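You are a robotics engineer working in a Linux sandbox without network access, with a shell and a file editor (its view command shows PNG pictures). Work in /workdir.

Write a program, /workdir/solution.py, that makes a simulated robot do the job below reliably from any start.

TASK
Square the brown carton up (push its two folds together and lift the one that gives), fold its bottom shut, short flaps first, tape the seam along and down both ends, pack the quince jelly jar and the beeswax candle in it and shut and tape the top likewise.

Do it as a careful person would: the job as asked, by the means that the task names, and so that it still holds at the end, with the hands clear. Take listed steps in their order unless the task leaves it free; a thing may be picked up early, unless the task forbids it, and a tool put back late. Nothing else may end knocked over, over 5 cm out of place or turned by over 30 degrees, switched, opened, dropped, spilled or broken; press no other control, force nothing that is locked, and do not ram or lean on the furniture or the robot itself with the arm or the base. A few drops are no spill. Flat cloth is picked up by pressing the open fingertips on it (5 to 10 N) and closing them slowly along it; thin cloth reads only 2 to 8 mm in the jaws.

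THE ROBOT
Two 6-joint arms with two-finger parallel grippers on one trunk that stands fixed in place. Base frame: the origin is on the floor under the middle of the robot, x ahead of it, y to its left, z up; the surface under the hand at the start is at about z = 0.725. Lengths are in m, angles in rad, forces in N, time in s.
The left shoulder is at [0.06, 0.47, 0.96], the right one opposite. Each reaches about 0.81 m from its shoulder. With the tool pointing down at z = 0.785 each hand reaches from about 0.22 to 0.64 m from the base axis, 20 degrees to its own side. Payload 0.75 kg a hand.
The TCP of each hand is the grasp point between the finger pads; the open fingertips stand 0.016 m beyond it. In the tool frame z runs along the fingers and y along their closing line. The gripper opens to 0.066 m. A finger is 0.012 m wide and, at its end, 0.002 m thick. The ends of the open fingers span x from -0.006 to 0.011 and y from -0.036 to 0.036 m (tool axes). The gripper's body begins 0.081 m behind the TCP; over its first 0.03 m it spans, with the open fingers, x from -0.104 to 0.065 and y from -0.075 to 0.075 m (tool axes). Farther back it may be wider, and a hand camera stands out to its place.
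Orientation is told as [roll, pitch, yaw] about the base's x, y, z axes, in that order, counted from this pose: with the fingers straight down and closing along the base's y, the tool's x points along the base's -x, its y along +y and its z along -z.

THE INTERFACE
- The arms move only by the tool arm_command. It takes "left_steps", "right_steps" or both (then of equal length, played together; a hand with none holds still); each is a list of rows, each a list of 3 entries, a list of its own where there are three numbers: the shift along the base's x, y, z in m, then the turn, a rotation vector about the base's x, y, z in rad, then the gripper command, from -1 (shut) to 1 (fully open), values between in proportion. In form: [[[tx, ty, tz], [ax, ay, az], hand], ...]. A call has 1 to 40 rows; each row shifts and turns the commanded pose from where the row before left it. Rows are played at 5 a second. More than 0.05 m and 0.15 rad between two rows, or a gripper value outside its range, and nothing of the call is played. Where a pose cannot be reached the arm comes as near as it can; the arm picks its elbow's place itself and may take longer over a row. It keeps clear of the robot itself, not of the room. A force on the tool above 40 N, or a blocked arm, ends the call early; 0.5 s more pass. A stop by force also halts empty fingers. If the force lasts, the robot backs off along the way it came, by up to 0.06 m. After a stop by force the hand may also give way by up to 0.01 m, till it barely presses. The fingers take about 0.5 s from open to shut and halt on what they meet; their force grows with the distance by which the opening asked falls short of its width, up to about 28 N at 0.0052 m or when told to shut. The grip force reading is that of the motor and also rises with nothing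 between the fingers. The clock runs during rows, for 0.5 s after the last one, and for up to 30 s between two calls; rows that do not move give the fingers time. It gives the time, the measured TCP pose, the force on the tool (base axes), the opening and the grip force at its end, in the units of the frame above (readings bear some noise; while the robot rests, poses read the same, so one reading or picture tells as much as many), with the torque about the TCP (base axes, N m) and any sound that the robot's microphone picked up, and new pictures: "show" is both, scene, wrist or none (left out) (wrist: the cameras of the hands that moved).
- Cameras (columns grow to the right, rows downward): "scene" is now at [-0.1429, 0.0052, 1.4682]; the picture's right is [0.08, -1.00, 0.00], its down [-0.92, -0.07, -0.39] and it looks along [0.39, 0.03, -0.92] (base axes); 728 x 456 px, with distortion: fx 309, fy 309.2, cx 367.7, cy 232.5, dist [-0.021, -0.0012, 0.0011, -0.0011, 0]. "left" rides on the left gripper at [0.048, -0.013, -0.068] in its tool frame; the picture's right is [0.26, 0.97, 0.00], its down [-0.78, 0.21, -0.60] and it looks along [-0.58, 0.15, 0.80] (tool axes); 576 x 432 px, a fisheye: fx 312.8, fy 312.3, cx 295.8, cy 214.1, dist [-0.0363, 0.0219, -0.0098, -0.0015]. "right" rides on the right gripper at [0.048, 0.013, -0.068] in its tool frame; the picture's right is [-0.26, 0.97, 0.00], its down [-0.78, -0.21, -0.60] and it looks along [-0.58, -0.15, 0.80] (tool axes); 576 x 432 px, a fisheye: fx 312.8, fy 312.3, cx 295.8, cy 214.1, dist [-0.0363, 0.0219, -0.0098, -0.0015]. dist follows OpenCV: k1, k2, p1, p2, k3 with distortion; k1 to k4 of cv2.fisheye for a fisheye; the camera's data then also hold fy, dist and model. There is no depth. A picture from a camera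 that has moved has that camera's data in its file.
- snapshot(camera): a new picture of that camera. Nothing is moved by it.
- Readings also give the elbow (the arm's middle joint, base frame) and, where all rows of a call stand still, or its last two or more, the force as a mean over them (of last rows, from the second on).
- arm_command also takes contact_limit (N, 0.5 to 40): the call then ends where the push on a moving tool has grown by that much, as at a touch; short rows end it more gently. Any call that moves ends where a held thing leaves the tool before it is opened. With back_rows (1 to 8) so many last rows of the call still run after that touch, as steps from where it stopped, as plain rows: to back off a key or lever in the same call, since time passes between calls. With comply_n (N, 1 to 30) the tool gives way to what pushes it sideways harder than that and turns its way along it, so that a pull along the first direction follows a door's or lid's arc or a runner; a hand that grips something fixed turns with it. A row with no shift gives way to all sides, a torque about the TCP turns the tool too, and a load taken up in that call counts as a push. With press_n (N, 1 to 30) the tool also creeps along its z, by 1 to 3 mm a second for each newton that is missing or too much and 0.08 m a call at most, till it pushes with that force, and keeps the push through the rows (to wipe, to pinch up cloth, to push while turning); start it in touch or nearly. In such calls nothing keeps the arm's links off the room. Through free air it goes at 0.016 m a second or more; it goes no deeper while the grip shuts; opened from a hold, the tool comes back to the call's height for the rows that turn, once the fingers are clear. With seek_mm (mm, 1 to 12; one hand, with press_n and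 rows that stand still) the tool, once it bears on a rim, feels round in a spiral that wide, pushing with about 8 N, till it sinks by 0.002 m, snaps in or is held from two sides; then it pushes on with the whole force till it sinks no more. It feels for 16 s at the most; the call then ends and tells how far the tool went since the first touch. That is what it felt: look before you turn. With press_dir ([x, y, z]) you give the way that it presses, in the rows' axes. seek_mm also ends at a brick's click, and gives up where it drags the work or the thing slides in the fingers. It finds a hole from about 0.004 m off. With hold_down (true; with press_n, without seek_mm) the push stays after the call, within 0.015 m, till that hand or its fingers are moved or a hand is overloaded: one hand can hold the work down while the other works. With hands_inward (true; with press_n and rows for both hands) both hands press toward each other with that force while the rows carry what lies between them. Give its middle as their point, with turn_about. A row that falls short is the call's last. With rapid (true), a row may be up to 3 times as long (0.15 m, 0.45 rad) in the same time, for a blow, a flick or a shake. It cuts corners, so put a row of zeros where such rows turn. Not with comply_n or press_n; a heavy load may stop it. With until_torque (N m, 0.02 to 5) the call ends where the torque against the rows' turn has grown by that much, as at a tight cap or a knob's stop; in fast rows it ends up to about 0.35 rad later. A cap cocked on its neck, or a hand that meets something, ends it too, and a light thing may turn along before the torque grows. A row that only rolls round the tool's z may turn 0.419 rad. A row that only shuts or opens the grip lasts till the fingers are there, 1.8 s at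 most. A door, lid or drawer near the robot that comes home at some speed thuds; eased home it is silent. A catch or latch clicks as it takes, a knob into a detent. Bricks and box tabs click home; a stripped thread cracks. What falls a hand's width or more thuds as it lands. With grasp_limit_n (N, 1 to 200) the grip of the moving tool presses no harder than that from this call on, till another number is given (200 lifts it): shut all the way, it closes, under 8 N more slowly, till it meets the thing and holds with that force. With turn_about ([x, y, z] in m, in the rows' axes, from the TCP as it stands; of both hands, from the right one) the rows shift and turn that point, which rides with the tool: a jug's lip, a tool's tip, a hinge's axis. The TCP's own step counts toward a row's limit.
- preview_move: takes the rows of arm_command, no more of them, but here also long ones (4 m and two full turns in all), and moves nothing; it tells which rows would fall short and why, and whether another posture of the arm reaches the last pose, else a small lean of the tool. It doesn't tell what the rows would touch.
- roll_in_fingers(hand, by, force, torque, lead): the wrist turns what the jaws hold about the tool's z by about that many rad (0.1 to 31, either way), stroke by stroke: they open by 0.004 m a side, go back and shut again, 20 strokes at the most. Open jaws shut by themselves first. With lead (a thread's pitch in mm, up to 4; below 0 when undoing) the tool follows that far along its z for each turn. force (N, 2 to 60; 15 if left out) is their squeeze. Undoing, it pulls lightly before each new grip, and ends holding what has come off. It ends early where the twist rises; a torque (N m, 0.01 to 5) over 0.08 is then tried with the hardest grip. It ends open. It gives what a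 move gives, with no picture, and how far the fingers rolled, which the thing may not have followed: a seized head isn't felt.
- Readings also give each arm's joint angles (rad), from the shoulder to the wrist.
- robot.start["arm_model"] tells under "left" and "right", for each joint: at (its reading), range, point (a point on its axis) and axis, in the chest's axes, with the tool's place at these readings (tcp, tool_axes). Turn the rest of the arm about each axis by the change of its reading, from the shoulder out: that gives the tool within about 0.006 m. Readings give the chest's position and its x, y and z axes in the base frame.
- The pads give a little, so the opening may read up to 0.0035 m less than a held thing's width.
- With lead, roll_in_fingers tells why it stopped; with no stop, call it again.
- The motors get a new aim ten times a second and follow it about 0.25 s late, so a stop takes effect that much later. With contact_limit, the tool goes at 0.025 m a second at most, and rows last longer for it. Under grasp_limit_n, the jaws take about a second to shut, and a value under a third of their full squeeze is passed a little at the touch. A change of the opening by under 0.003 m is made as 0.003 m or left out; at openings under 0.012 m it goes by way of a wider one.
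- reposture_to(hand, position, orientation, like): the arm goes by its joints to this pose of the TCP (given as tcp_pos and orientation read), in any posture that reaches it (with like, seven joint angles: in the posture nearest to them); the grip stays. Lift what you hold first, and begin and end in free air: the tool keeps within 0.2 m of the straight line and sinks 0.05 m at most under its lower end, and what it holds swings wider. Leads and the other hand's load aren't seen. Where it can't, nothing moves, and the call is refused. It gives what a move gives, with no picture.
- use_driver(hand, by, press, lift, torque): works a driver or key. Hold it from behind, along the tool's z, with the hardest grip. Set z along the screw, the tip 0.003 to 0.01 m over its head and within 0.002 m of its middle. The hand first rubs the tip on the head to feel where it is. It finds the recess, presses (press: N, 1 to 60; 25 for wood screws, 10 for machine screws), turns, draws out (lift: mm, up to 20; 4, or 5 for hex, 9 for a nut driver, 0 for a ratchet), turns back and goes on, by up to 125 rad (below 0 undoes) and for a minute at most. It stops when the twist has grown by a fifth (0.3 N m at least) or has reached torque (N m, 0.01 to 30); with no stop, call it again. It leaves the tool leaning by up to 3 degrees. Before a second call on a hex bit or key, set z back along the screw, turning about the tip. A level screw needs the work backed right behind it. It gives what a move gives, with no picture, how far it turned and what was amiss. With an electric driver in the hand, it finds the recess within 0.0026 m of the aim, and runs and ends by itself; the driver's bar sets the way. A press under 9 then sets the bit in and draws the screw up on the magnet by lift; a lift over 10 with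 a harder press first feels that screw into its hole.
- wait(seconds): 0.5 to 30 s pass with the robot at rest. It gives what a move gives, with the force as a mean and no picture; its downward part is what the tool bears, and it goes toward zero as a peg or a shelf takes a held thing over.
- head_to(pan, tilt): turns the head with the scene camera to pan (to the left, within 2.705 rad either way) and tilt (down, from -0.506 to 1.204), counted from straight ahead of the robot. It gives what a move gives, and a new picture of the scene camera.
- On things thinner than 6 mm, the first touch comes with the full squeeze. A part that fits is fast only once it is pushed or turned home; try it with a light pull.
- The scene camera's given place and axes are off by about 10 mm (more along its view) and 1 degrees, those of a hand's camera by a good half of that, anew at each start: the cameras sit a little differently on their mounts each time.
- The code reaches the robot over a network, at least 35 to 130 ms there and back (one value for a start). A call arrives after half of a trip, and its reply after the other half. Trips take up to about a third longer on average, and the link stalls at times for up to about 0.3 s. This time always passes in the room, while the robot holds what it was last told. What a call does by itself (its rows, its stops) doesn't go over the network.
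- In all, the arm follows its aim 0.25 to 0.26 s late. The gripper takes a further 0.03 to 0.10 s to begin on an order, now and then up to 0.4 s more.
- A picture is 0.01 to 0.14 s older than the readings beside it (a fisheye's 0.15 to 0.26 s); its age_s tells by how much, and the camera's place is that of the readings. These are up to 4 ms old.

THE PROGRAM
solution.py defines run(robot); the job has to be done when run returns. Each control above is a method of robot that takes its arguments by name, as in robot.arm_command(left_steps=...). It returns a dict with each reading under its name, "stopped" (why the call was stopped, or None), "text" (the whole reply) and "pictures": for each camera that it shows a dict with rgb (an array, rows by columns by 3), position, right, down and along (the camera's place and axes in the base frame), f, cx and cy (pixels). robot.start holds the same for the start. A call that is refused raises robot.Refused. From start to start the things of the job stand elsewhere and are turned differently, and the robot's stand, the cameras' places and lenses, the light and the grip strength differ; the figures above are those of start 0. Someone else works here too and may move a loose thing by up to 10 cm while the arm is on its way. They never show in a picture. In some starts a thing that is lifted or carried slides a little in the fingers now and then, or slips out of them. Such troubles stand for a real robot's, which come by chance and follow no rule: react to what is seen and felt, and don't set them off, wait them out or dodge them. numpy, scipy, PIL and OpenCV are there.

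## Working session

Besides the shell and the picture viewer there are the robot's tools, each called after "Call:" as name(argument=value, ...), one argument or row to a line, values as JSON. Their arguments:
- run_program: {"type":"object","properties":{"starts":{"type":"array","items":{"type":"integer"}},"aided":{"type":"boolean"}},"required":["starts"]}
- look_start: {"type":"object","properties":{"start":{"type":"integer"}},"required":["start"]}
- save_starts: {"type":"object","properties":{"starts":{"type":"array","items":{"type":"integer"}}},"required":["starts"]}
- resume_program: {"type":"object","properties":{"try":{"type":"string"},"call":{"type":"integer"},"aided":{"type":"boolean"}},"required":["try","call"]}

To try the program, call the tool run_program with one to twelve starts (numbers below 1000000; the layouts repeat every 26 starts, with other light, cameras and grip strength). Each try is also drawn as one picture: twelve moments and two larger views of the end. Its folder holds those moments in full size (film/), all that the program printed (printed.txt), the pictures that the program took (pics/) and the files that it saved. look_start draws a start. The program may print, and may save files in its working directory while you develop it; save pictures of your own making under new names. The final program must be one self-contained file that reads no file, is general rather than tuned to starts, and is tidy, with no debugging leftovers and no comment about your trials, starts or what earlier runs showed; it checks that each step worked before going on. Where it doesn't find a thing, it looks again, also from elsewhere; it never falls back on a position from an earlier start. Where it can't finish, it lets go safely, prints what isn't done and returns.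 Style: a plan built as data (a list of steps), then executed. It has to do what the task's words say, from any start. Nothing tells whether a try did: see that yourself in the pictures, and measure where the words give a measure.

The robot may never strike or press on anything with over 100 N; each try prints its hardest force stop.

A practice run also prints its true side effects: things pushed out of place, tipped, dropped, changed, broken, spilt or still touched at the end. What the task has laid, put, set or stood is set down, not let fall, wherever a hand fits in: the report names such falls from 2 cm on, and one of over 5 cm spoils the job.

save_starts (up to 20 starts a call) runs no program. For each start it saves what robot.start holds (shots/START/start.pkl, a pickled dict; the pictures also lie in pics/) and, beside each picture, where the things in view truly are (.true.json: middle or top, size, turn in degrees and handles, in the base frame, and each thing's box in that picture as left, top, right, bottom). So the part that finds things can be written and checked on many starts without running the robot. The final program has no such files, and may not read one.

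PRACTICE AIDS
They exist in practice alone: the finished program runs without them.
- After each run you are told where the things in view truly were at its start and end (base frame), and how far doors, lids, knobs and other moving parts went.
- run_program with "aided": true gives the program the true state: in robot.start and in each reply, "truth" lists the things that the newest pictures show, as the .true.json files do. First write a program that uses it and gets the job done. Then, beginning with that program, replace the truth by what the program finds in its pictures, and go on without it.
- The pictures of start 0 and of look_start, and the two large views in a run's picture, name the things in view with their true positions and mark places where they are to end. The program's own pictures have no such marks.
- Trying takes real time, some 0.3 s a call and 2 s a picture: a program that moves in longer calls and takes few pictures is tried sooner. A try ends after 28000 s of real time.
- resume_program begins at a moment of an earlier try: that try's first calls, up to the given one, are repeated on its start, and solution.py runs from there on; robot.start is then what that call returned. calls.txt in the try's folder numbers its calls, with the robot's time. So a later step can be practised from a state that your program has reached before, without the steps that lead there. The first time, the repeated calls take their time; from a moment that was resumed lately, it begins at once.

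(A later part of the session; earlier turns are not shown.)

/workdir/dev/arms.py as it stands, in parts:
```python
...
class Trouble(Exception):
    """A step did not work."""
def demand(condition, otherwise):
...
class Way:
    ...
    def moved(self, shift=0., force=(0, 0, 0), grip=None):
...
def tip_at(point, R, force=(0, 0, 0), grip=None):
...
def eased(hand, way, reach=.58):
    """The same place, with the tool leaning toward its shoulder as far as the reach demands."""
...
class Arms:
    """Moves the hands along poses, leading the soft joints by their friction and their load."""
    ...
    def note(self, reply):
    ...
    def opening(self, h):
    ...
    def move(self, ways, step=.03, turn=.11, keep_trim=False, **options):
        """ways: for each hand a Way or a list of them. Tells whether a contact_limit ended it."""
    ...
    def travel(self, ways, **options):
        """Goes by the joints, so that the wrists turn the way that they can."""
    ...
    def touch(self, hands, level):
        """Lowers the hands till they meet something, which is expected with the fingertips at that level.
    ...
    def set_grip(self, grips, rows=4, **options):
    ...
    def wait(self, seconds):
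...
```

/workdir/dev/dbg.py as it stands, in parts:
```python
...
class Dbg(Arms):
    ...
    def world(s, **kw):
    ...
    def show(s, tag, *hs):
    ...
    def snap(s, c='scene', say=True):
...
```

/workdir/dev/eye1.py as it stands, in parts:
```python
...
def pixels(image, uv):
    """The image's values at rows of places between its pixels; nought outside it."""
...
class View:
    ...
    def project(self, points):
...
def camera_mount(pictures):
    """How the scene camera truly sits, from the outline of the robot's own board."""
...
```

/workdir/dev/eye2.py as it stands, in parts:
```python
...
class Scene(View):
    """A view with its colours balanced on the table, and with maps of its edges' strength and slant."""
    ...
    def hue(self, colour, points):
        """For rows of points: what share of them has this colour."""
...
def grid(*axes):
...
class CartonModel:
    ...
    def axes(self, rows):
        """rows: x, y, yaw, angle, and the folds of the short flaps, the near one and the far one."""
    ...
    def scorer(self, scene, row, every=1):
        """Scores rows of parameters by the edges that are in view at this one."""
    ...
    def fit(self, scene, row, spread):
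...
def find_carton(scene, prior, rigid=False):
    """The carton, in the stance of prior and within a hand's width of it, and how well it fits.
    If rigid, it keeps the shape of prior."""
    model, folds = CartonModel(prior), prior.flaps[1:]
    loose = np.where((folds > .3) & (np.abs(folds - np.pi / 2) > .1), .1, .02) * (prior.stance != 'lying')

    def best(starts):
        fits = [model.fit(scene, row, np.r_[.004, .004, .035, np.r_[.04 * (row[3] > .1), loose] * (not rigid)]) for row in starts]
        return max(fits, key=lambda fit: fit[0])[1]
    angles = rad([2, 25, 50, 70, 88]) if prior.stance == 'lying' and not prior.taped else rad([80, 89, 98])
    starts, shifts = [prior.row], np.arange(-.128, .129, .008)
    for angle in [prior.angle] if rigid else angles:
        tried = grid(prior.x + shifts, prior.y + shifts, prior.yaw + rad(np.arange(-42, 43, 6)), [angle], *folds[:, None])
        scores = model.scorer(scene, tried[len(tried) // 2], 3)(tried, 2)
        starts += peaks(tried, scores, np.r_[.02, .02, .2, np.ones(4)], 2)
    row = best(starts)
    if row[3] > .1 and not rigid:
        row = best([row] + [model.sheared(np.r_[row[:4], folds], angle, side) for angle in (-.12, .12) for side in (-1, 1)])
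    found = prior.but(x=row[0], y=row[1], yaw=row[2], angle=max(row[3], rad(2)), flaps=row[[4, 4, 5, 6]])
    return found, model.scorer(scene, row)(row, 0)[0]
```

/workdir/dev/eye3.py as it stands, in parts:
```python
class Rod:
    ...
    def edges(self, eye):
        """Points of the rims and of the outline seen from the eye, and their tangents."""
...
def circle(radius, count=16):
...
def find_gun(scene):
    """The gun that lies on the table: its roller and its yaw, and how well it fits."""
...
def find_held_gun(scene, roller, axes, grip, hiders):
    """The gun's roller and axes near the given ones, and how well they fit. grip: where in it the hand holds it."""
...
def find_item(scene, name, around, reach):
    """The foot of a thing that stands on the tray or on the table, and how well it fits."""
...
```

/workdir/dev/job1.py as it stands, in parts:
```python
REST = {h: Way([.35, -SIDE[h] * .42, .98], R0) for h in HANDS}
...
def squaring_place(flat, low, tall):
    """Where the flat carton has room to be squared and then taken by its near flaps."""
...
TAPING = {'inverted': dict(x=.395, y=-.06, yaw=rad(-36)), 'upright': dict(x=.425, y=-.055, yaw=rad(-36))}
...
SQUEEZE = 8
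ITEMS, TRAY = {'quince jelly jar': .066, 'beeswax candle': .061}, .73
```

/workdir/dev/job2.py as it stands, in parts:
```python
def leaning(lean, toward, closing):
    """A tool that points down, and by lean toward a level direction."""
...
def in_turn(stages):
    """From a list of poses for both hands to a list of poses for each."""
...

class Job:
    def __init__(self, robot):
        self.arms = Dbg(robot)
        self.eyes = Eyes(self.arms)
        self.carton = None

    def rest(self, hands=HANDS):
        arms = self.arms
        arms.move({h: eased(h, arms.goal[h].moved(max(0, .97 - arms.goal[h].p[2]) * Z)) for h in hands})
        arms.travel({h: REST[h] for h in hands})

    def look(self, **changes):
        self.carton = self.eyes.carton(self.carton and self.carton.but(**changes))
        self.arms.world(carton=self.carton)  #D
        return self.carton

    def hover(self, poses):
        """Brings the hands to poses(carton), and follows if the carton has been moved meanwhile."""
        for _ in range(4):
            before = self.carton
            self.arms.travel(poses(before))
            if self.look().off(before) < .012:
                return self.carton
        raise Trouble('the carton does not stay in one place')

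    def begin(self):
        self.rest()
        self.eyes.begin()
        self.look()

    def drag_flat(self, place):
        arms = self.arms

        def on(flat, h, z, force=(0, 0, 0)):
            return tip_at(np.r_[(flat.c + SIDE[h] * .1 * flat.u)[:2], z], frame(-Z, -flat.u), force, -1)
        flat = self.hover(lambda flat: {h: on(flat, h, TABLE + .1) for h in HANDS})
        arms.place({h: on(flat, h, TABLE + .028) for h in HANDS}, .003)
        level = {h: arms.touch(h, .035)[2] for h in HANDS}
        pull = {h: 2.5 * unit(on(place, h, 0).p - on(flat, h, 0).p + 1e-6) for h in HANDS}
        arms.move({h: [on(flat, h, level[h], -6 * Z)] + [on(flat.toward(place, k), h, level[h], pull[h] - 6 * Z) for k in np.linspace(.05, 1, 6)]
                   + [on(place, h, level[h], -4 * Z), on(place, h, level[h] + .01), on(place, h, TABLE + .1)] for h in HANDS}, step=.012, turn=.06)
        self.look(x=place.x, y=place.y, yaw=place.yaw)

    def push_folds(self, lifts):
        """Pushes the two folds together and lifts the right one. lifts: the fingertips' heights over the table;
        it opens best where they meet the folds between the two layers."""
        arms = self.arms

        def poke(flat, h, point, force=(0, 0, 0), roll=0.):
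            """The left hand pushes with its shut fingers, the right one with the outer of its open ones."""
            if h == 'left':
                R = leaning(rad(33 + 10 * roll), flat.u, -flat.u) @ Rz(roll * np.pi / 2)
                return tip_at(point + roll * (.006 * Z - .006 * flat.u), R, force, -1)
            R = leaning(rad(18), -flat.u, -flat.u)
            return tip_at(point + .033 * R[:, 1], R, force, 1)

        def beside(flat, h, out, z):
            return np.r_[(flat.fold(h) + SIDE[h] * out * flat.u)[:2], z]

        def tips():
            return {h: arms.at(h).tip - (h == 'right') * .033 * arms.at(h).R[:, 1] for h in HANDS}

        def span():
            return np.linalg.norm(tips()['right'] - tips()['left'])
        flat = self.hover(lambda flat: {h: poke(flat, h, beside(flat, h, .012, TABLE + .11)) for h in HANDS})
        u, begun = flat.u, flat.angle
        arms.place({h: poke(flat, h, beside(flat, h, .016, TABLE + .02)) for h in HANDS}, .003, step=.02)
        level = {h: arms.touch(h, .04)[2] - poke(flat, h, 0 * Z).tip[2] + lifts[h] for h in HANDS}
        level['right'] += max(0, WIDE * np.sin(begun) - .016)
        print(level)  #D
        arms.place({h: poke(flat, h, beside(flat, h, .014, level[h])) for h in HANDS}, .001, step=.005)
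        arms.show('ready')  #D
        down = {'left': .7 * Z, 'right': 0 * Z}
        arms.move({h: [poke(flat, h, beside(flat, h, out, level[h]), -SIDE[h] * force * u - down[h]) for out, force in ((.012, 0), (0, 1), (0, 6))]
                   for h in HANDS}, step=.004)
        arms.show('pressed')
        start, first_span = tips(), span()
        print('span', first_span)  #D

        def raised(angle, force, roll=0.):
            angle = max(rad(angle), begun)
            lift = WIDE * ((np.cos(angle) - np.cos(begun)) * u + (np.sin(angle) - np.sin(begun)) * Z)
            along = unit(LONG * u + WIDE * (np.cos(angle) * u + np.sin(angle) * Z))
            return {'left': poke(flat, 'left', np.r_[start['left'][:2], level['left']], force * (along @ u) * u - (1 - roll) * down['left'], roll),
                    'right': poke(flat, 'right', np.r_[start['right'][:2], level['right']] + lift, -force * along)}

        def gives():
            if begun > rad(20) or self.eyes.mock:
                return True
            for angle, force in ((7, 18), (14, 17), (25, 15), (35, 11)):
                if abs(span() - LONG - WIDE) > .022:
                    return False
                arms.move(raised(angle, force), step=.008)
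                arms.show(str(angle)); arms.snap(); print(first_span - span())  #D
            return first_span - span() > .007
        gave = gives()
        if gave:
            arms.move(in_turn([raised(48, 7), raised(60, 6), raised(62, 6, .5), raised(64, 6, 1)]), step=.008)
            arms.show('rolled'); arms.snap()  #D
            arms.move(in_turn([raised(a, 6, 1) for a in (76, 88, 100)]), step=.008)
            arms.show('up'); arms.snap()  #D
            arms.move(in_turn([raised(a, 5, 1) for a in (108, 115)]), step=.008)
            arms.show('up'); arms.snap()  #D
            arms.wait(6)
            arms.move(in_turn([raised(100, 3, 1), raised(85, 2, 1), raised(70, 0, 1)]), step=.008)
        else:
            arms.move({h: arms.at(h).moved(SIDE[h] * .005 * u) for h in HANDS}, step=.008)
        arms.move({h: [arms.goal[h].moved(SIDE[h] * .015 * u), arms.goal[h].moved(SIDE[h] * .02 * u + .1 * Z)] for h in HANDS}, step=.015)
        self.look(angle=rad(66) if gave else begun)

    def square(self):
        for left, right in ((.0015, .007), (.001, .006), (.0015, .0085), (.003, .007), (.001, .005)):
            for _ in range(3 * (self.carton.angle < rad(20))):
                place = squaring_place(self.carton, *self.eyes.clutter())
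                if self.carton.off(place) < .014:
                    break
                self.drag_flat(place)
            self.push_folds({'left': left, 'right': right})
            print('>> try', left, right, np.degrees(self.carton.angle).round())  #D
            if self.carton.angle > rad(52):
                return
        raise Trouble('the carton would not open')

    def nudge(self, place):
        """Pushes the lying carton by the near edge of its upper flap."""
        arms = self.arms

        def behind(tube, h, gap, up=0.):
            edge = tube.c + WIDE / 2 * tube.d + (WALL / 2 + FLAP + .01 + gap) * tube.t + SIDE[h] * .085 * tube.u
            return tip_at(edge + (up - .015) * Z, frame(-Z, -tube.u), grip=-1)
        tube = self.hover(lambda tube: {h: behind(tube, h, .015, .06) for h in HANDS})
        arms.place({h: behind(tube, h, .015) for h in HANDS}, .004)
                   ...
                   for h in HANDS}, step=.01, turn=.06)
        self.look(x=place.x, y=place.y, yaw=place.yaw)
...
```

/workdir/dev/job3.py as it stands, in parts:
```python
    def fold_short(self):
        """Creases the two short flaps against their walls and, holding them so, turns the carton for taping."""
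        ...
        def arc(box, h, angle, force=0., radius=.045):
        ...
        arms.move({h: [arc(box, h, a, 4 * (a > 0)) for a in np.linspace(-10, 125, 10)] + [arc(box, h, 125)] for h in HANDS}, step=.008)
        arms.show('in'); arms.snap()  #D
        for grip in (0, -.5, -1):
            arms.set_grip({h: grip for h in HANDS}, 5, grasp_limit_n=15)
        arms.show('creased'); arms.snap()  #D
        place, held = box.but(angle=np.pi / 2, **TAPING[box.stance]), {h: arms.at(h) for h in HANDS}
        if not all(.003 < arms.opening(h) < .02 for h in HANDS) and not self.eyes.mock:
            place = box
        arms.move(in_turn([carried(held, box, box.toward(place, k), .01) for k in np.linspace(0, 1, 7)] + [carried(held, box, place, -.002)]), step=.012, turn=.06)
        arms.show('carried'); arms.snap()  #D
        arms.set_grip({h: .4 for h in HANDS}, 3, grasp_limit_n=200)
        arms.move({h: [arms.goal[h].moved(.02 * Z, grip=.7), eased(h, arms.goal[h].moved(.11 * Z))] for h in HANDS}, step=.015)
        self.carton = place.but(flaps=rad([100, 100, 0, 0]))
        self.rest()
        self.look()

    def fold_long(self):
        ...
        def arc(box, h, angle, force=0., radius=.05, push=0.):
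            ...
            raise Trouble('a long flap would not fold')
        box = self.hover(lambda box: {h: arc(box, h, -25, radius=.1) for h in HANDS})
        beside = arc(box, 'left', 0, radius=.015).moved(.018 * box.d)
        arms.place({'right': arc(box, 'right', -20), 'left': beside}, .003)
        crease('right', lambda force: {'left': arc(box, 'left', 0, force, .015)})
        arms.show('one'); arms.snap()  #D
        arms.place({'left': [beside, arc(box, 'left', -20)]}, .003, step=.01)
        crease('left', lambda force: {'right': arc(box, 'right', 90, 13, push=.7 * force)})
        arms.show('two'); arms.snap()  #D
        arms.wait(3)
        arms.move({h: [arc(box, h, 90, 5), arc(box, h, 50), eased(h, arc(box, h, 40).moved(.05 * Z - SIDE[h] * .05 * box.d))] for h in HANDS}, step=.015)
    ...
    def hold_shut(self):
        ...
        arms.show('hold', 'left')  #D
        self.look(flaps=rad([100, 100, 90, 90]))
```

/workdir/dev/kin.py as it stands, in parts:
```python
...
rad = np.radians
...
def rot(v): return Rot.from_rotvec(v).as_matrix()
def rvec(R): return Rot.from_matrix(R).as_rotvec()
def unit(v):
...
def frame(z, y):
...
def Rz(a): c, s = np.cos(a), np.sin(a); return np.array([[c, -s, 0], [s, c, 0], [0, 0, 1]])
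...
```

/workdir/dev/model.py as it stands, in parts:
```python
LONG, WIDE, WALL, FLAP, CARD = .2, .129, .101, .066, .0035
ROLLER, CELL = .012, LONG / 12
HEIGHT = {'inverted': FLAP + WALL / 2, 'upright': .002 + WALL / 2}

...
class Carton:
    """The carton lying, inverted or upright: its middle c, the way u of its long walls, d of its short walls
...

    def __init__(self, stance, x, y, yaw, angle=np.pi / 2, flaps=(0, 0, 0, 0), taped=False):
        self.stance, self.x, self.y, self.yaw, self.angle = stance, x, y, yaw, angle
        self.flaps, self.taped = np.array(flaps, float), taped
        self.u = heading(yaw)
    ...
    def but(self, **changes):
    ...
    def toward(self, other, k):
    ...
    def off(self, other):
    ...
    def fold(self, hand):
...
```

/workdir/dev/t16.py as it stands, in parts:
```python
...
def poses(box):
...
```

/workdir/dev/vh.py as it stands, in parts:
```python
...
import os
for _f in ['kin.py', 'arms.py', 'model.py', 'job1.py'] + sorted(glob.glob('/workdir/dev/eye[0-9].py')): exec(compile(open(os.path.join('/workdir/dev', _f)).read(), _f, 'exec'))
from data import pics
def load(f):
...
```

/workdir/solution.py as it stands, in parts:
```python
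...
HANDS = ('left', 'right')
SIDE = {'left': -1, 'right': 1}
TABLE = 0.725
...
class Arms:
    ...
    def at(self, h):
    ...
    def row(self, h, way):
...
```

```bash
cd /workdir/dev; python3 - <<'E'
def sub(f,a,b):
    s=open(f).read(); assert a in s,(f,a); open(f,'w').write(s.replace(a,b,1))
sub('eye2.py',"""    found = prior.but(x=row[0], y=row[1], yaw=row[2], angle=max(row[3], rad(2)), flaps=row[[4, 4, 5, 6]])
    return found, model.scorer(scene, row)(row, 0)[0]""","""    return prior.but(x=row[0], y=row[1], yaw=row[2], angle=max(row[3], rad(2))), model.scorer(scene, row)(row, 0)[0]""")
sub('eye2.py',"""    loose = np.where((folds > .3) & (np.abs(folds - np.pi / 2) > .1), .1, .02) * (prior.stance != 'lying')
""","""    loose = np.where((folds > .3) & (folds[1] < 1.4), .1, .02) * (prior.stance != 'lying')
""")
sub('model.py',"""HEIGHT = {""","""OPEN, SHORT_FOLDED, CREASED, SHUT = rad([[0, 0, 0, 0], [106, 106, 0, 0], [103, 103, 53, 53], [103, 103, 90, 90]])
HEIGHT = {""")
sub('model.py',"flaps=(0, 0, 0, 0), taped","flaps=OPEN, taped")
sub('model.py',"np.array(flaps, float), taped","flaps, taped")
sub('model.py',"""flaps: how far that end's left, right, near and far flaps are folded.\"\"\"""","""flaps: how far that end's left, right, near and far flaps are folded.
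    taped: that end is or, if it lies, its far end.\"\"\"""")
E
cat > eye4.py <<'E'


WORKING_GAZE, OTHER_GAZES = (0., .95), ((.4, 1.15), (-.4, 1.15))


class Eyes:
    def __init__(self, arms):
        self.arms, self.mount = arms, np.zeros(6)

    def gaze(self, pan, tilt):
        return self.arms.note(self.arms.robot.head_to(pan=pan, tilt=tilt))['pictures']['scene']

    def calibrate(self):
        self.mount = camera_mount([self.gaze(*gaze) for gaze in ((.6, 1.2), (-.6, 1.2), (0., 1.2), WORKING_GAZE)])

    def scene(self, camera='scene'):
        picture = self.arms.note(self.arms.robot.snapshot(camera=camera))['pictures'][camera]
        return Scene(picture, self.mount * (camera == 'scene'))

    def search(self, name, finder, enough):
        """What the finder sees well enough, if need be with the head turned elsewhere."""
        found, quality = finder(self.scene())
        if quality < enough:
            others = [finder(Scene(self.gaze(*gaze), self.mount)) for gaze in OTHER_GAZES]
            found, quality = max(others, key=lambda fit: fit[1])
            self.gaze(*WORKING_GAZE)
        print('   seen', name, 'q %.2f' % quality)  #D
        demand(quality >= enough, f'the {name} is not to be seen')
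        return found

    def carton(self, priors):
        return self.search('carton', lambda scene: max((find_carton(scene, prior) for prior in priors), key=lambda fit: fit[1]), 1.27)

    def carton_stayed(self, carton):
        found, quality = find_carton(self.scene(), carton, rigid=True)
        print('   stayed? %.0f mm q %.2f' % (found.off(carton) * 1e3, quality))  #D
        return found.off(carton) < .009 and quality > 1.05

    def gun(self):
        return self.search('tape gun', find_gun, 2.2)

    def held_gun(self, roller, axes, grip, box):
        """The gun's roller and axes; the given ones, if too little of it shows."""
        hider = Rod(box.top - .085 * Z, [LONG + 2 * CARD, WIDE + 2 * CARD, .17], (None, None), Rz(box.yaw), 40)
        seen, quality = find_held_gun(self.scene(), roller, axes, grip, [hider])
        print('   held q %.2f' % quality, np.round((seen[0] - roller) @ axes * 1e3), np.degrees(rvec(axes.T @ seen[1])).round(1))  #D
        return seen if quality > 1.6 else (roller, axes)

    def item(self, name):
        return self.search(name, lambda scene: find_item(scene, name, (.45, .27), .26), 2.7)

    def item_under_hand(self, name, foot, within):
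        seen, quality = find_item(self.scene('left'), name, foot, .04)
        print('   under hand q %.2f' % quality, np.round((seen - foot) * 1e3))  #D
        return quality > 2.5 and np.linalg.norm(seen - foot) < within

    def clutter(self):
        """Points of the table that other things take up, and those of them that tall things do."""
        scene, spots = self.scene(), grid(np.arange(.22, .8, .006), np.arange(-.45, .55, .006), [TABLE])
        tray = spots[(scene.hue('green', spots[:, None] + circle(.003, 4) + .012 * Z) > .7) & (spots[:, 1] > 0)]
        tall = [spots[scene.hue('white', spots[:, None] + circle(.003, 4)) > .7], np.array([[1., 0, 0]])]
        (roller, yaw), quality = find_gun(scene)
        if quality > 2.2:
            tall += [roller + np.vstack(rod.edges(Z)[:1]) @ Rz(yaw).T for rod in GUN]
        for name in ITEMS:
            foot, quality = find_item(scene, name, (.45, .27), .26)
            if quality > 2.7:
                tall.append(foot + circle(.025))
        return np.vstack(tall + [tray])[:, :2], np.vstack(tall)[:, :2]

    def bare_pieces(self, box):
        """How many pieces of the strip are wanting on the seam and at the top of the near end."""
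        scene = self.scene()
        seam = [box.top + (k - 5.5) * CELL * box.u + CARD / 2 * Z for k in range(12)]
        spots = np.array(seam + [box.top - (LONG / 2 + CARD) * box.u - down * Z for down in (.008, .023)])[:, None]
        on, beside = (scene.project(spots + np.outer([-aside, aside], box.d)) for aside in (.01, .043))
        orange = scene.warm + scene.light / 2200
        print('   tape', pixels(orange, on).mean(1).round(2), pixels(orange, beside).mean(1).round(2))  #D
        return int((pixels(orange, on).mean(1) < np.median(pixels(orange, beside)) + .075).sum())
E
python3 - <<'E'
def sub(f,a,b):
    s=open('/workdir/dev/'+f).read(); assert a in s,(f,a); open('/workdir/dev/'+f,'w').write(s.replace(a,b,1))
sub('eye4.py',"np.vstack(rod.edges(Z)[:1]) @ Rz(yaw).T","rod.edges(Z)[0] @ Rz(yaw).T")
s=open('/workdir/dev/job2.py').read()
head=s[:s.index('class Job:')].replace("ITEMS, TRAY = {'quince jelly jar': .066, 'beeswax candle': .061}, .73\n","ITEM_HEIGHT = {JAR: .066, CANDLE: .061}\n")
open('/workdir/dev/job2.py','w').write(head+'''class Job:
    def __init__(self, robot):
        self.arms = Arms(robot)
        self.eyes = Eyes(self.arms)
        self.carton, self.perhaps = Carton('lying', .42, 0., -np.pi / 2, rad(2)), []
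        self.gun_home, self.gun_astray, self.in_hand, self.carrying, self.parted = None, False, None, None, 0

    def rest(self, hands=HANDS):
        arms = self.arms
        hands = [h for h in hands if np.linalg.norm(arms.goal[h].p - REST[h].p) > .01]
        if hands:
            arms.move({h: eased(h, arms.goal[h].moved(max(0, .97 - arms.goal[h].p[2]) * Z)) for h in hands})
            arms.travel({h: REST[h] for h in hands})

    def look(self, **changes):
        """Takes the hands away and finds the carton: as it is expected, or as it has perhaps turned out."""
        self.carton = self.carton.but(**changes)
        self.arms.world(carton=self.carton)  #D
        self.rest()
        self.carton, self.perhaps = self.eyes.carton([self.carton] + self.perhaps), []
        self.arms.world(carton=self.carton)  #D
        return self.carton

    def hover(self, poses):
        """Brings the hands to poses(carton), and anew if the carton has been moved meanwhile."""
        settled = False
        for _ in range(4):
            before = self.carton
            self.arms.travel(poses(before))
            if settled or self.eyes.carton_stayed(before):
                return before
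            settled = self.look().off(before) < .006
        raise Trouble('the carton does not stay in one place')

    def begin(self):
        self.rest()
        self.eyes.calibrate()
        self.look()

    def drag_flat(self, place):
        arms = self.arms

        def on(flat, h, z, force=(0, 0, 0)):
            return tip_at(np.r_[(flat.c + SIDE[h] * .1 * flat.u)[:2], z], frame(-Z, -flat.u), force, -1)
        flat = self.hover(lambda flat: {h: on(flat, h, TABLE + .1) for h in HANDS})
        arms.place({h: on(flat, h, TABLE + .03) for h in HANDS}, .003)
        level = {h: arms.touch([h], TABLE + 2 * CARD) for h in HANDS}
        pull = {h: 2.5 * unit(on(place, h, 0).p - on(flat, h, 0).p + 1e-6) for h in HANDS}
        arms.move({h: [on(flat, h, level[h], -6 * Z)] + [on(flat.toward(place, k), h, level[h], pull[h] - 6 * Z) for k in np.linspace(.05, 1, 6)]
                   + [on(place, h, level[h], -4 * Z), on(place, h, level[h] + .01), on(place, h, TABLE + .1)] for h in HANDS}, step=.012, turn=.06)
        self.look(x=place.x, y=place.y, yaw=place.yaw)

    def push_folds(self, lifts):
        """Pushes the two folds together and lifts the right one. lifts: the fingertips' heights over the table;
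        it opens best where they meet the folds between the two layers."""
        arms = self.arms

        def poke(flat, h, point, force=(0, 0, 0), roll=0.):
            """The left hand pushes with its shut fingers, the right one with the outer of its open ones."""
            if h == 'left':
                R = leaning(rad(33 + 10 * roll), flat.u, -flat.u) @ Rz(roll * np.pi / 2)
                return tip_at(point + roll * (.006 * Z - .006 * flat.u), R, force, -1)
            R = leaning(rad(18), -flat.u, -flat.u)
            return tip_at(point + .033 * R[:, 1], R, force, 1)

        def beside(flat, h, out, z):
            return np.r_[(flat.fold(h) + SIDE[h] * out * flat.u)[:2], z]

        def tips():
            return {h: arms.at(h).tip - (h == 'right') * .033 * arms.at(h).R[:, 1] for h in HANDS}

        def span():
            return np.linalg.norm(tips()['right'] - tips()['left'])
        if self.carton.angle < rad(12):
            self.carton = self.carton.but(angle=rad(2))
        flat = self.hover(lambda flat: {h: poke(flat, h, beside(flat, h, .012, TABLE + .11)) for h in HANDS})
        u, begun = flat.u, flat.angle
        arms.place({h: poke(flat, h, beside(flat, h, .016, TABLE + .024)) for h in HANDS}, .003, step=.02)
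        over = {h: poke(flat, h, 0 * Z).tip[2] for h in HANDS}
        level = {h: arms.touch([h], TABLE + over[h]) - over[h] + lifts[h] for h in HANDS}
        level['right'] += max(0, WIDE * np.sin(begun) - .016)
        print(level)  #D
        arms.place({h: poke(flat, h, beside(flat, h, .014, level[h])) for h in HANDS}, .001, step=.005)
        arms.show('ready')  #D
        down = {'left': .7 * Z, 'right': 0 * Z}
        arms.move({h: [poke(flat, h, beside(flat, h, out, level[h]), -SIDE[h] * force * u - down[h]) for out, force in ((.012, 0), (0, 1), (0, 6))]
                   for h in HANDS}, step=.004)
        arms.show('pressed')  #D
        start, first_span = tips(), span()
        print('span', first_span)  #D

        def raised(angle, force, roll=0.):
            angle = max(rad(angle), begun)
            lift = WIDE * ((np.cos(angle) - np.cos(begun)) * u + (np.sin(angle) - np.sin(begun)) * Z)
            along = unit(LONG * u + WIDE * (np.cos(angle) * u + np.sin(angle) * Z))
            return {'left': poke(flat, 'left', np.r_[start['left'][:2], level['left']], force * (along @ u) * u - (1 - roll) * down['left'], roll),
                    'right': poke(flat, 'right', np.r_[start['right'][:2], level['right']] + lift, -force * along)}

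        def gives():
            if MOCK: return True  #D
            if begun > rad(20):
                return True
            for angle, force in ((7, 18), (14, 17), (25, 15), (35, 11)):
                if abs(span() - LONG - WIDE) > .022:
                    return False
                arms.move(raised(angle, force), step=.008)
                arms.show(str(angle)); print(first_span - span())  #D
            return first_span - span() > .007
        gave = gives()
        if gave:
            arms.move(in_turn([raised(48, 7), raised(60, 6), raised(62, 6, .5), raised(64, 6, 1)]), step=.008)
            arms.show('rolled')  #D
            arms.move(in_turn([raised(a, 6, 1) for a in (76, 88, 100)]), step=.008)
            arms.move(in_turn([raised(a, 5, 1) for a in (108, 115)]), step=.008)
            arms.show('up'); arms.snap()  #D
            arms.wait(6)
            arms.move(in_turn([raised(100, 3, 1), raised(85, 2, 1), raised(70, 0, 1)]), step=.008)
        else:
            arms.move({h: arms.at(h).moved(SIDE[h] * .005 * u) for h in HANDS}, step=.008)
        arms.move({h: [arms.goal[h].moved(SIDE[h] * .015 * u), arms.goal[h].moved(SIDE[h] * .02 * u + .1 * Z)] for h in HANDS}, step=.015)
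        self.look(angle=rad(70) if gave else begun)

    def square(self):
        for left, right in ((.0015, .007), (.001, .006), (.0015, .0085), (.003, .007), (.001, .005)):
            if self.carton.angle > rad(52):
                return
            for _ in range(3 * int(self.carton.angle < rad(20))):
                place = squaring_place(self.carton, *self.eyes.clutter())
                if self.carton.off(place) < .014:
                    break
                self.drag_flat(place)
            self.push_folds({'left': left, 'right': right})
            print('>> try', left, right, np.degrees(self.carton.angle).round())  #D
        demand(self.carton.angle > rad(52), 'the carton would not open')

    def nudge(self, place):
        """Pushes the lying carton by the near edge of its upper flap."""
        arms = self.arms

        def behind(tube, h, gap, up=0.):
            edge = tube.c + WIDE / 2 * tube.d + (WALL / 2 + FLAP + .01 + gap) * tube.t + SIDE[h] * .085 * tube.u
            return tip_at(edge + (up - .015) * Z, frame(-Z, -tube.u), grip=-1)
        tube = self.hover(lambda tube: {h: behind(tube, h, .015, .06) for h in HANDS})
        arms.place({h: behind(tube, h, .015) for h in HANDS}, .004)
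        arms.move({h: [behind(tube.toward(place, k), h, 0) for k in np.linspace(0, 1, 5)] + [behind(place, h, .015), behind(place, h, .015, .06)]
                   for h in HANDS}, step=.01, turn=.06)
        self.look(x=place.x, y=place.y, yaw=place.yaw)

    def stand(self, stance):
        """Takes the lying carton by its near short flaps and stands it on its far end."""
        arms, goal = self.arms, Carton(stance, .33, 0., -np.pi / 2)
        if self.carton.stance == stance:
            return
        for _ in range(3):
            tube = self.carton
            if tube.x - .1 * abs(np.cos(tube.yaw)) > .425:
                break
            self.nudge(tube.but(x=max(.445, tube.x + .02), yaw=-np.pi / 2))

        def pinch(tube, h, lean=50, deep=.032, up=-.024, c=None, turn=0.):
            R, A = leaning(rad(lean), -tube.t, -tube.u), rot(-turn * tube.u)
            tip = SIDE[h] * (LONG + CARD) / 2 * tube.u + (WALL / 2 + FLAP - deep) * tube.t + up * tube.d
            return tip_at((tube.c if c is None else c) + A @ tip, A @ R)
        tube = self.hover(lambda tube: {h: pinch(tube, h, 25, -.025, .015).moved(.09 * Z, grip=1) for h in HANDS})
        arms.place({h: pinch(tube, h, 25, -.025, .015) for h in HANDS}, .004)
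        arms.place({h: [pinch(tube, h, *stage) for stage in ((28, -.012, .003), (32, 0, -.008), (39, .012, -.018), (45, .022, -.023), ())]
                    for h in HANDS}, .003, step=.01, turn=.06)
        arms.set_grip({h: -1 for h in HANDS}, 6, grasp_limit_n=200)
        arms.show('pinch')  #D
        demand(all(.001 < arms.opening(h) < .008 for h in HANDS), 'the flaps were missed')
        square, high = tube.but(angle=np.pi / 2), TABLE + .15

        def lifted(k, z):
            middle = np.r_[(tube.c + k * (goal.c - tube.c))[:2], z]
            return {h: pinch(square.toward(square.but(yaw=goal.yaw), k), h, c=middle, turn=k * np.pi / 2) for h in HANDS}
        self.perhaps = [goal]
        arms.move(in_turn([lifted(0, square.c[2] + .03)] + [lifted(k, min(high, square.c[2] + .04 + .2 * k)) for k in np.linspace(.1, 1, 10)]),
                  step=.012, turn=.06)
        arms.place(lifted(1, min(high, goal.c[2] + .035)), .003, step=.012)
        arms.show('turned')  #D
        arms.touch(HANDS, lifted(1, goal.c[2])['left'].tip[2])
        arms.show('down')  #D
        arms.set_grip({h: .3 for h in HANDS})
        arms.move({h: eased(h, arms.goal[h].moved(.06 * Z - .02 * arms.goal[h].R[:, 2])) for h in HANDS}, step=.015)
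        self.carton, self.perhaps = goal, [tube]
        demand(self.look().stance == stance, 'the carton did not stand')
''')
sub('job3.py',"""        arms.show('in'); arms.snap()  #D
""","""        arms.show('in')  #D
""")
sub('job3.py',"""        arms.show('creased'); arms.snap()  #D
        place, held = box.but(angle=np.pi / 2, **TAPING[box.stance]), {h: arms.at(h) for h in HANDS}
        if not all(.003 < arms.opening(h) < .02 for h in HANDS) and not self.eyes.mock:
            place = box
""","""        arms.show('creased')  #D
        demand(all(.0045 < arms.opening(h) < .02 for h in HANDS), 'a short flap was not folded')
        place, held = box.but(**TAPING[box.stance]), {h: arms.at(h) for h in HANDS}
        self.carton = box.toward(place, .5).but(flaps=SHORT_FOLDED)
""")
sub('job3.py',"        arms.show('carried'); arms.snap()  #D\n","        arms.show('carried')  #D\n")
sub('job3.py',"""        self.carton = place.but(flaps=rad([100, 100, 0, 0]))
        self.rest()
        self.look()
""","""        self.look(**TAPING[box.stance])
""")
sub('job3.py',"""        box = self.hover(lambda box: {h: arc(box, h, -25, radius=.1) for h in HANDS})
        beside =""","""        if self.carton.off(self.carton.but(**TAPING[self.carton.stance])) > .045 and not self.carton.flaps[2]:
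            self.fold_short()
        box = self.hover(lambda box: {h: arc(box, h, -25, radius=.1) for h in HANDS})
        beside =""")
sub('job3.py',"""        arms.show('one'); arms.snap()  #D
""","""        arms.show('one')  #D
""")
sub('job3.py',"""        arms.show('two'); arms.snap()  #D
""","""        arms.show('two')  #D
""")
sub('job3.py',"""        self.rest()
        self.look(flaps=rad([100, 100, 55, 55]))
""","""        self.look(flaps=CREASED)
""")
sub('job3.py',"""        self.look(flaps=rad([100, 100, 90, 90]))""","""        demand(arms.at('left').tip[2] < box.top[2] + .017, 'the long flaps would not go down')
        self.carton = self.eyes.carton([box.but(flaps=SHUT)])
        demand(self.carton.off(box) < .025, 'the carton gave way under the hand')""")
E
grep -h "^hold\|carton inv\|carton upr" ../runs/078_start7/log.txt | cut -c1-120 | head -30; python3 - <<'E'
import json,numpy as np,glob
for n in range(26):
    f=f'/workdir/shots/{n}/pics/000_scene.true.json'
    try: T=json.load(open(f))['things']
    except Exception as e: print(n,'none'); continue
    T={t['name']:t for t in T}; g=T.get('green tape gun'); c=T['brown carton']
    if g:
        y=np.radians(g['yaw']); h=np.array(g['handles'][0][:2])+.034*np.array([np.cos(y),np.sin(y)])
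        lim=np.degrees(np.arctan2(h[1]+.47,h[0]-.06))-12
    print(n,c['centre'][:2],c['yaw'],g and (h.round(3).tolist(),g['yaw'],round(lim)), T.get('gift tray',{}).get('centre'))
E
```

```text
   carton inverted [ 0.332 -0.001  0.841] yaw -89.4 angle 90.7 [ 0. -1.  0.  0.]
   carton inverted [ 0.332 -0.001  0.841] yaw -89.4 angle 90.7 [ 0. -1.  0.  0.]
   carton inverted [ 0.397 -0.058  0.841] yaw -36.1 angle 91.3 [103. 103.   0.   0.]
   carton inverted [ 0.397 -0.058  0.841] yaw -36.1 angle 91.3 [103. 103.   0.   0.]
   carton inverted [ 0.396 -0.059  0.841] yaw -35.3 angle 90.3 [103. 103.  54.  52.]
   carton inverted [ 0.396 -0.059  0.841] yaw -35.3 angle 90.3 [103. 103.  54.  52.]
hold l t 292.1 p [ 0.341 -0.017  0.91 ] e [-0.  4.  0.] [ 2.  0. -1.] F [0.6, -0.1, 13.0] op 0.0365
   carton inverted [ 0.395 -0.061  0.841] yaw -34.8 angle 89.5 [103. 106.  91.  91.]
   carton inverted [ 0.393 -0.058  0.841] yaw -34.8 angle 89.5 [103. 106.  91.  91.]
   carton inverted [ 0.393 -0.058  0.841] yaw -34.8 angle 89.5 [103. 106.  91.  91.]
   carton inverted [0.438 0.    0.841] yaw -87.7 angle 89.5 [103. 105.  91.  91.]
   carton inverted [0.438 0.    0.841] yaw -87.7 angle 89.5 [103. 105.  91.  91.]
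   carton upright [ 0.329 -0.001  0.777] yaw -89.4 angle 90.5 [0. 0. 1. 1.]
   carton upright [ 0.329 -0.001  0.777] yaw -89.4 angle 90.5 [0. 0. 1. 1.]
   carton upright [ 0.329 -0.001  0.777] yaw -89.4 angle 90.5 [0. 0. 1. 1.]
   carton upright [ 0.329 -0.001  0.777] yaw -89.4 angle 90.5 [0. 0. 1. 1.]
   carton upright [ 0.426 -0.05   0.777] yaw -36.1 angle 90.5 [103. 103.   1.   1.]
   carton upright [ 0.426 -0.05   0.777] yaw -36.1 angle 90.5 [103. 103.   1.   1.]
   carton upright [ 0.426 -0.05   0.777] yaw -36.1 angle 90.5 [103. 103.  54.  52.]
   carton upright [ 0.426 -0.05   0.777] yaw -36.1 angle 90.5 [103. 103.  54.  52.]
hold l t 726.0 p [ 0.372 -0.004  0.846] e [-0.  6.  0.] [ 2.  1. -1.] F [0.2, 0.0, 8.7] op 0.0363
   carton upright [ 0.425 -0.05   0.777] yaw -36.1 angle 90.5 [106. 104.  91.  91.]
   carton upright [ 0.425 -0.05   0.777] yaw -36.1 angle 90.5 [106. 104.  91.  91.]
   carton upright [ 0.425 -0.05   0.777] yaw -36.1 angle 90.5 [106. 104.  91.  91.]
0 [0.354, 0.005] -75.0 ([0.327, -0.37], 7.0, 9) [0.382, 0.321, 0.732]
1 [0.388, 0.061] -83.0 ([0.291, -0.393], 2.0, 6) [0.383, 0.326, 0.732]
2 [0.407, 0.024] -120.0 None [0.383, 0.31, 0.732]
3 [0.403, 0.061] -72.0 None [0.384, 0.308, 0.732]
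4 [0.389, 0.033] -124.0 ([0.335, -0.361], 25.0, 10) [0.389, 0.306, 0.732]
5 [0.341, 0.059] -75.0 ([0.297, -0.388], -1.0, 7) [0.4, 0.29, 0.732]
6 [0.403, 0.039] -118.0 ([0.317, -0.36], 4.0, 11) [0.398, 0.311, 0.732]
7 [0.4, 0.05] -94.0 ([0.288, -0.404], 6.0, 4) [0.384, 0.306, 0.732]
8 [0.386, 0.057] -76.0 None [0.398, 0.296, 0.732]
9 [0.401, 0.061] -56.0 ([0.322, -0.36], -14.0, 11) [0.389, 0.296, 0.732]
10 [0.342, 0.02] -69.0 ([0.291, -0.356], -17.0, 14) [0.394, 0.284, 0.732]
11 [0.399, 0.006] -116.0 ([0.313, -0.335], 0.0, 16) [0.383, 0.285, 0.732]
12 [0.407, 0.033] -97.0 ([0.282, -0.335], 1.0, 19) [0.392, 0.323, 0.732]
13 [0.392, 0.045] -80.0 ([0.321, -0.369], -5.0, 9) [0.4, 0.296, 0.732]
14 [0.412, 0.036] -112.0 ([0.312, -0.367], -8.0, 10) [0.394, 0.296, 0.732]
15 [0.408, 0.034] -114.0 None [0.399, 0.32, 0.732]
16 [0.351, 0.006] -62.0 ([0.307, -0.4], 0.0, 4) [0.388, 0.303, 0.732]
17 [0.369, 0.066] -119.0 ([0.29, -0.295], -18.0, 25) [0.382, 0.323, 0.732]
18 [0.412, 0.038] -83.0 None [0.4, 0.302, 0.732]
19 [0.378, 0.035] -110.0 ([0.344, -0.344], 28.0, 12) [0.378, 0.3, 0.732]
20 [0.363, 0.046] -112.0 ([0.307, -0.381], -1.0, 8) [0.381, 0.298, 0.732]
21 [0.367, 0.03] -122.0 ([0.291, -0.283], -17.0, 27) [0.377, 0.285, 0.732]
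22 [0.356, 0.07] -69.0 ([0.317, -0.267], -9.0, 26) [0.384, 0.315, 0.732]
23 [0.409, 0.008] -76.0 ([0.29, -0.38], 2.0, 9) [0.379, 0.309, 0.732]
24 [0.412, 0.059] -85.0 ([0.292, -0.291], -13.0, 26) [0.395, 0.307, 0.732]
25 [0.411, -0.003] -123.0 ([0.307, -0.408], 17.0, 2) [0.396, 0.296, 0.732]
```

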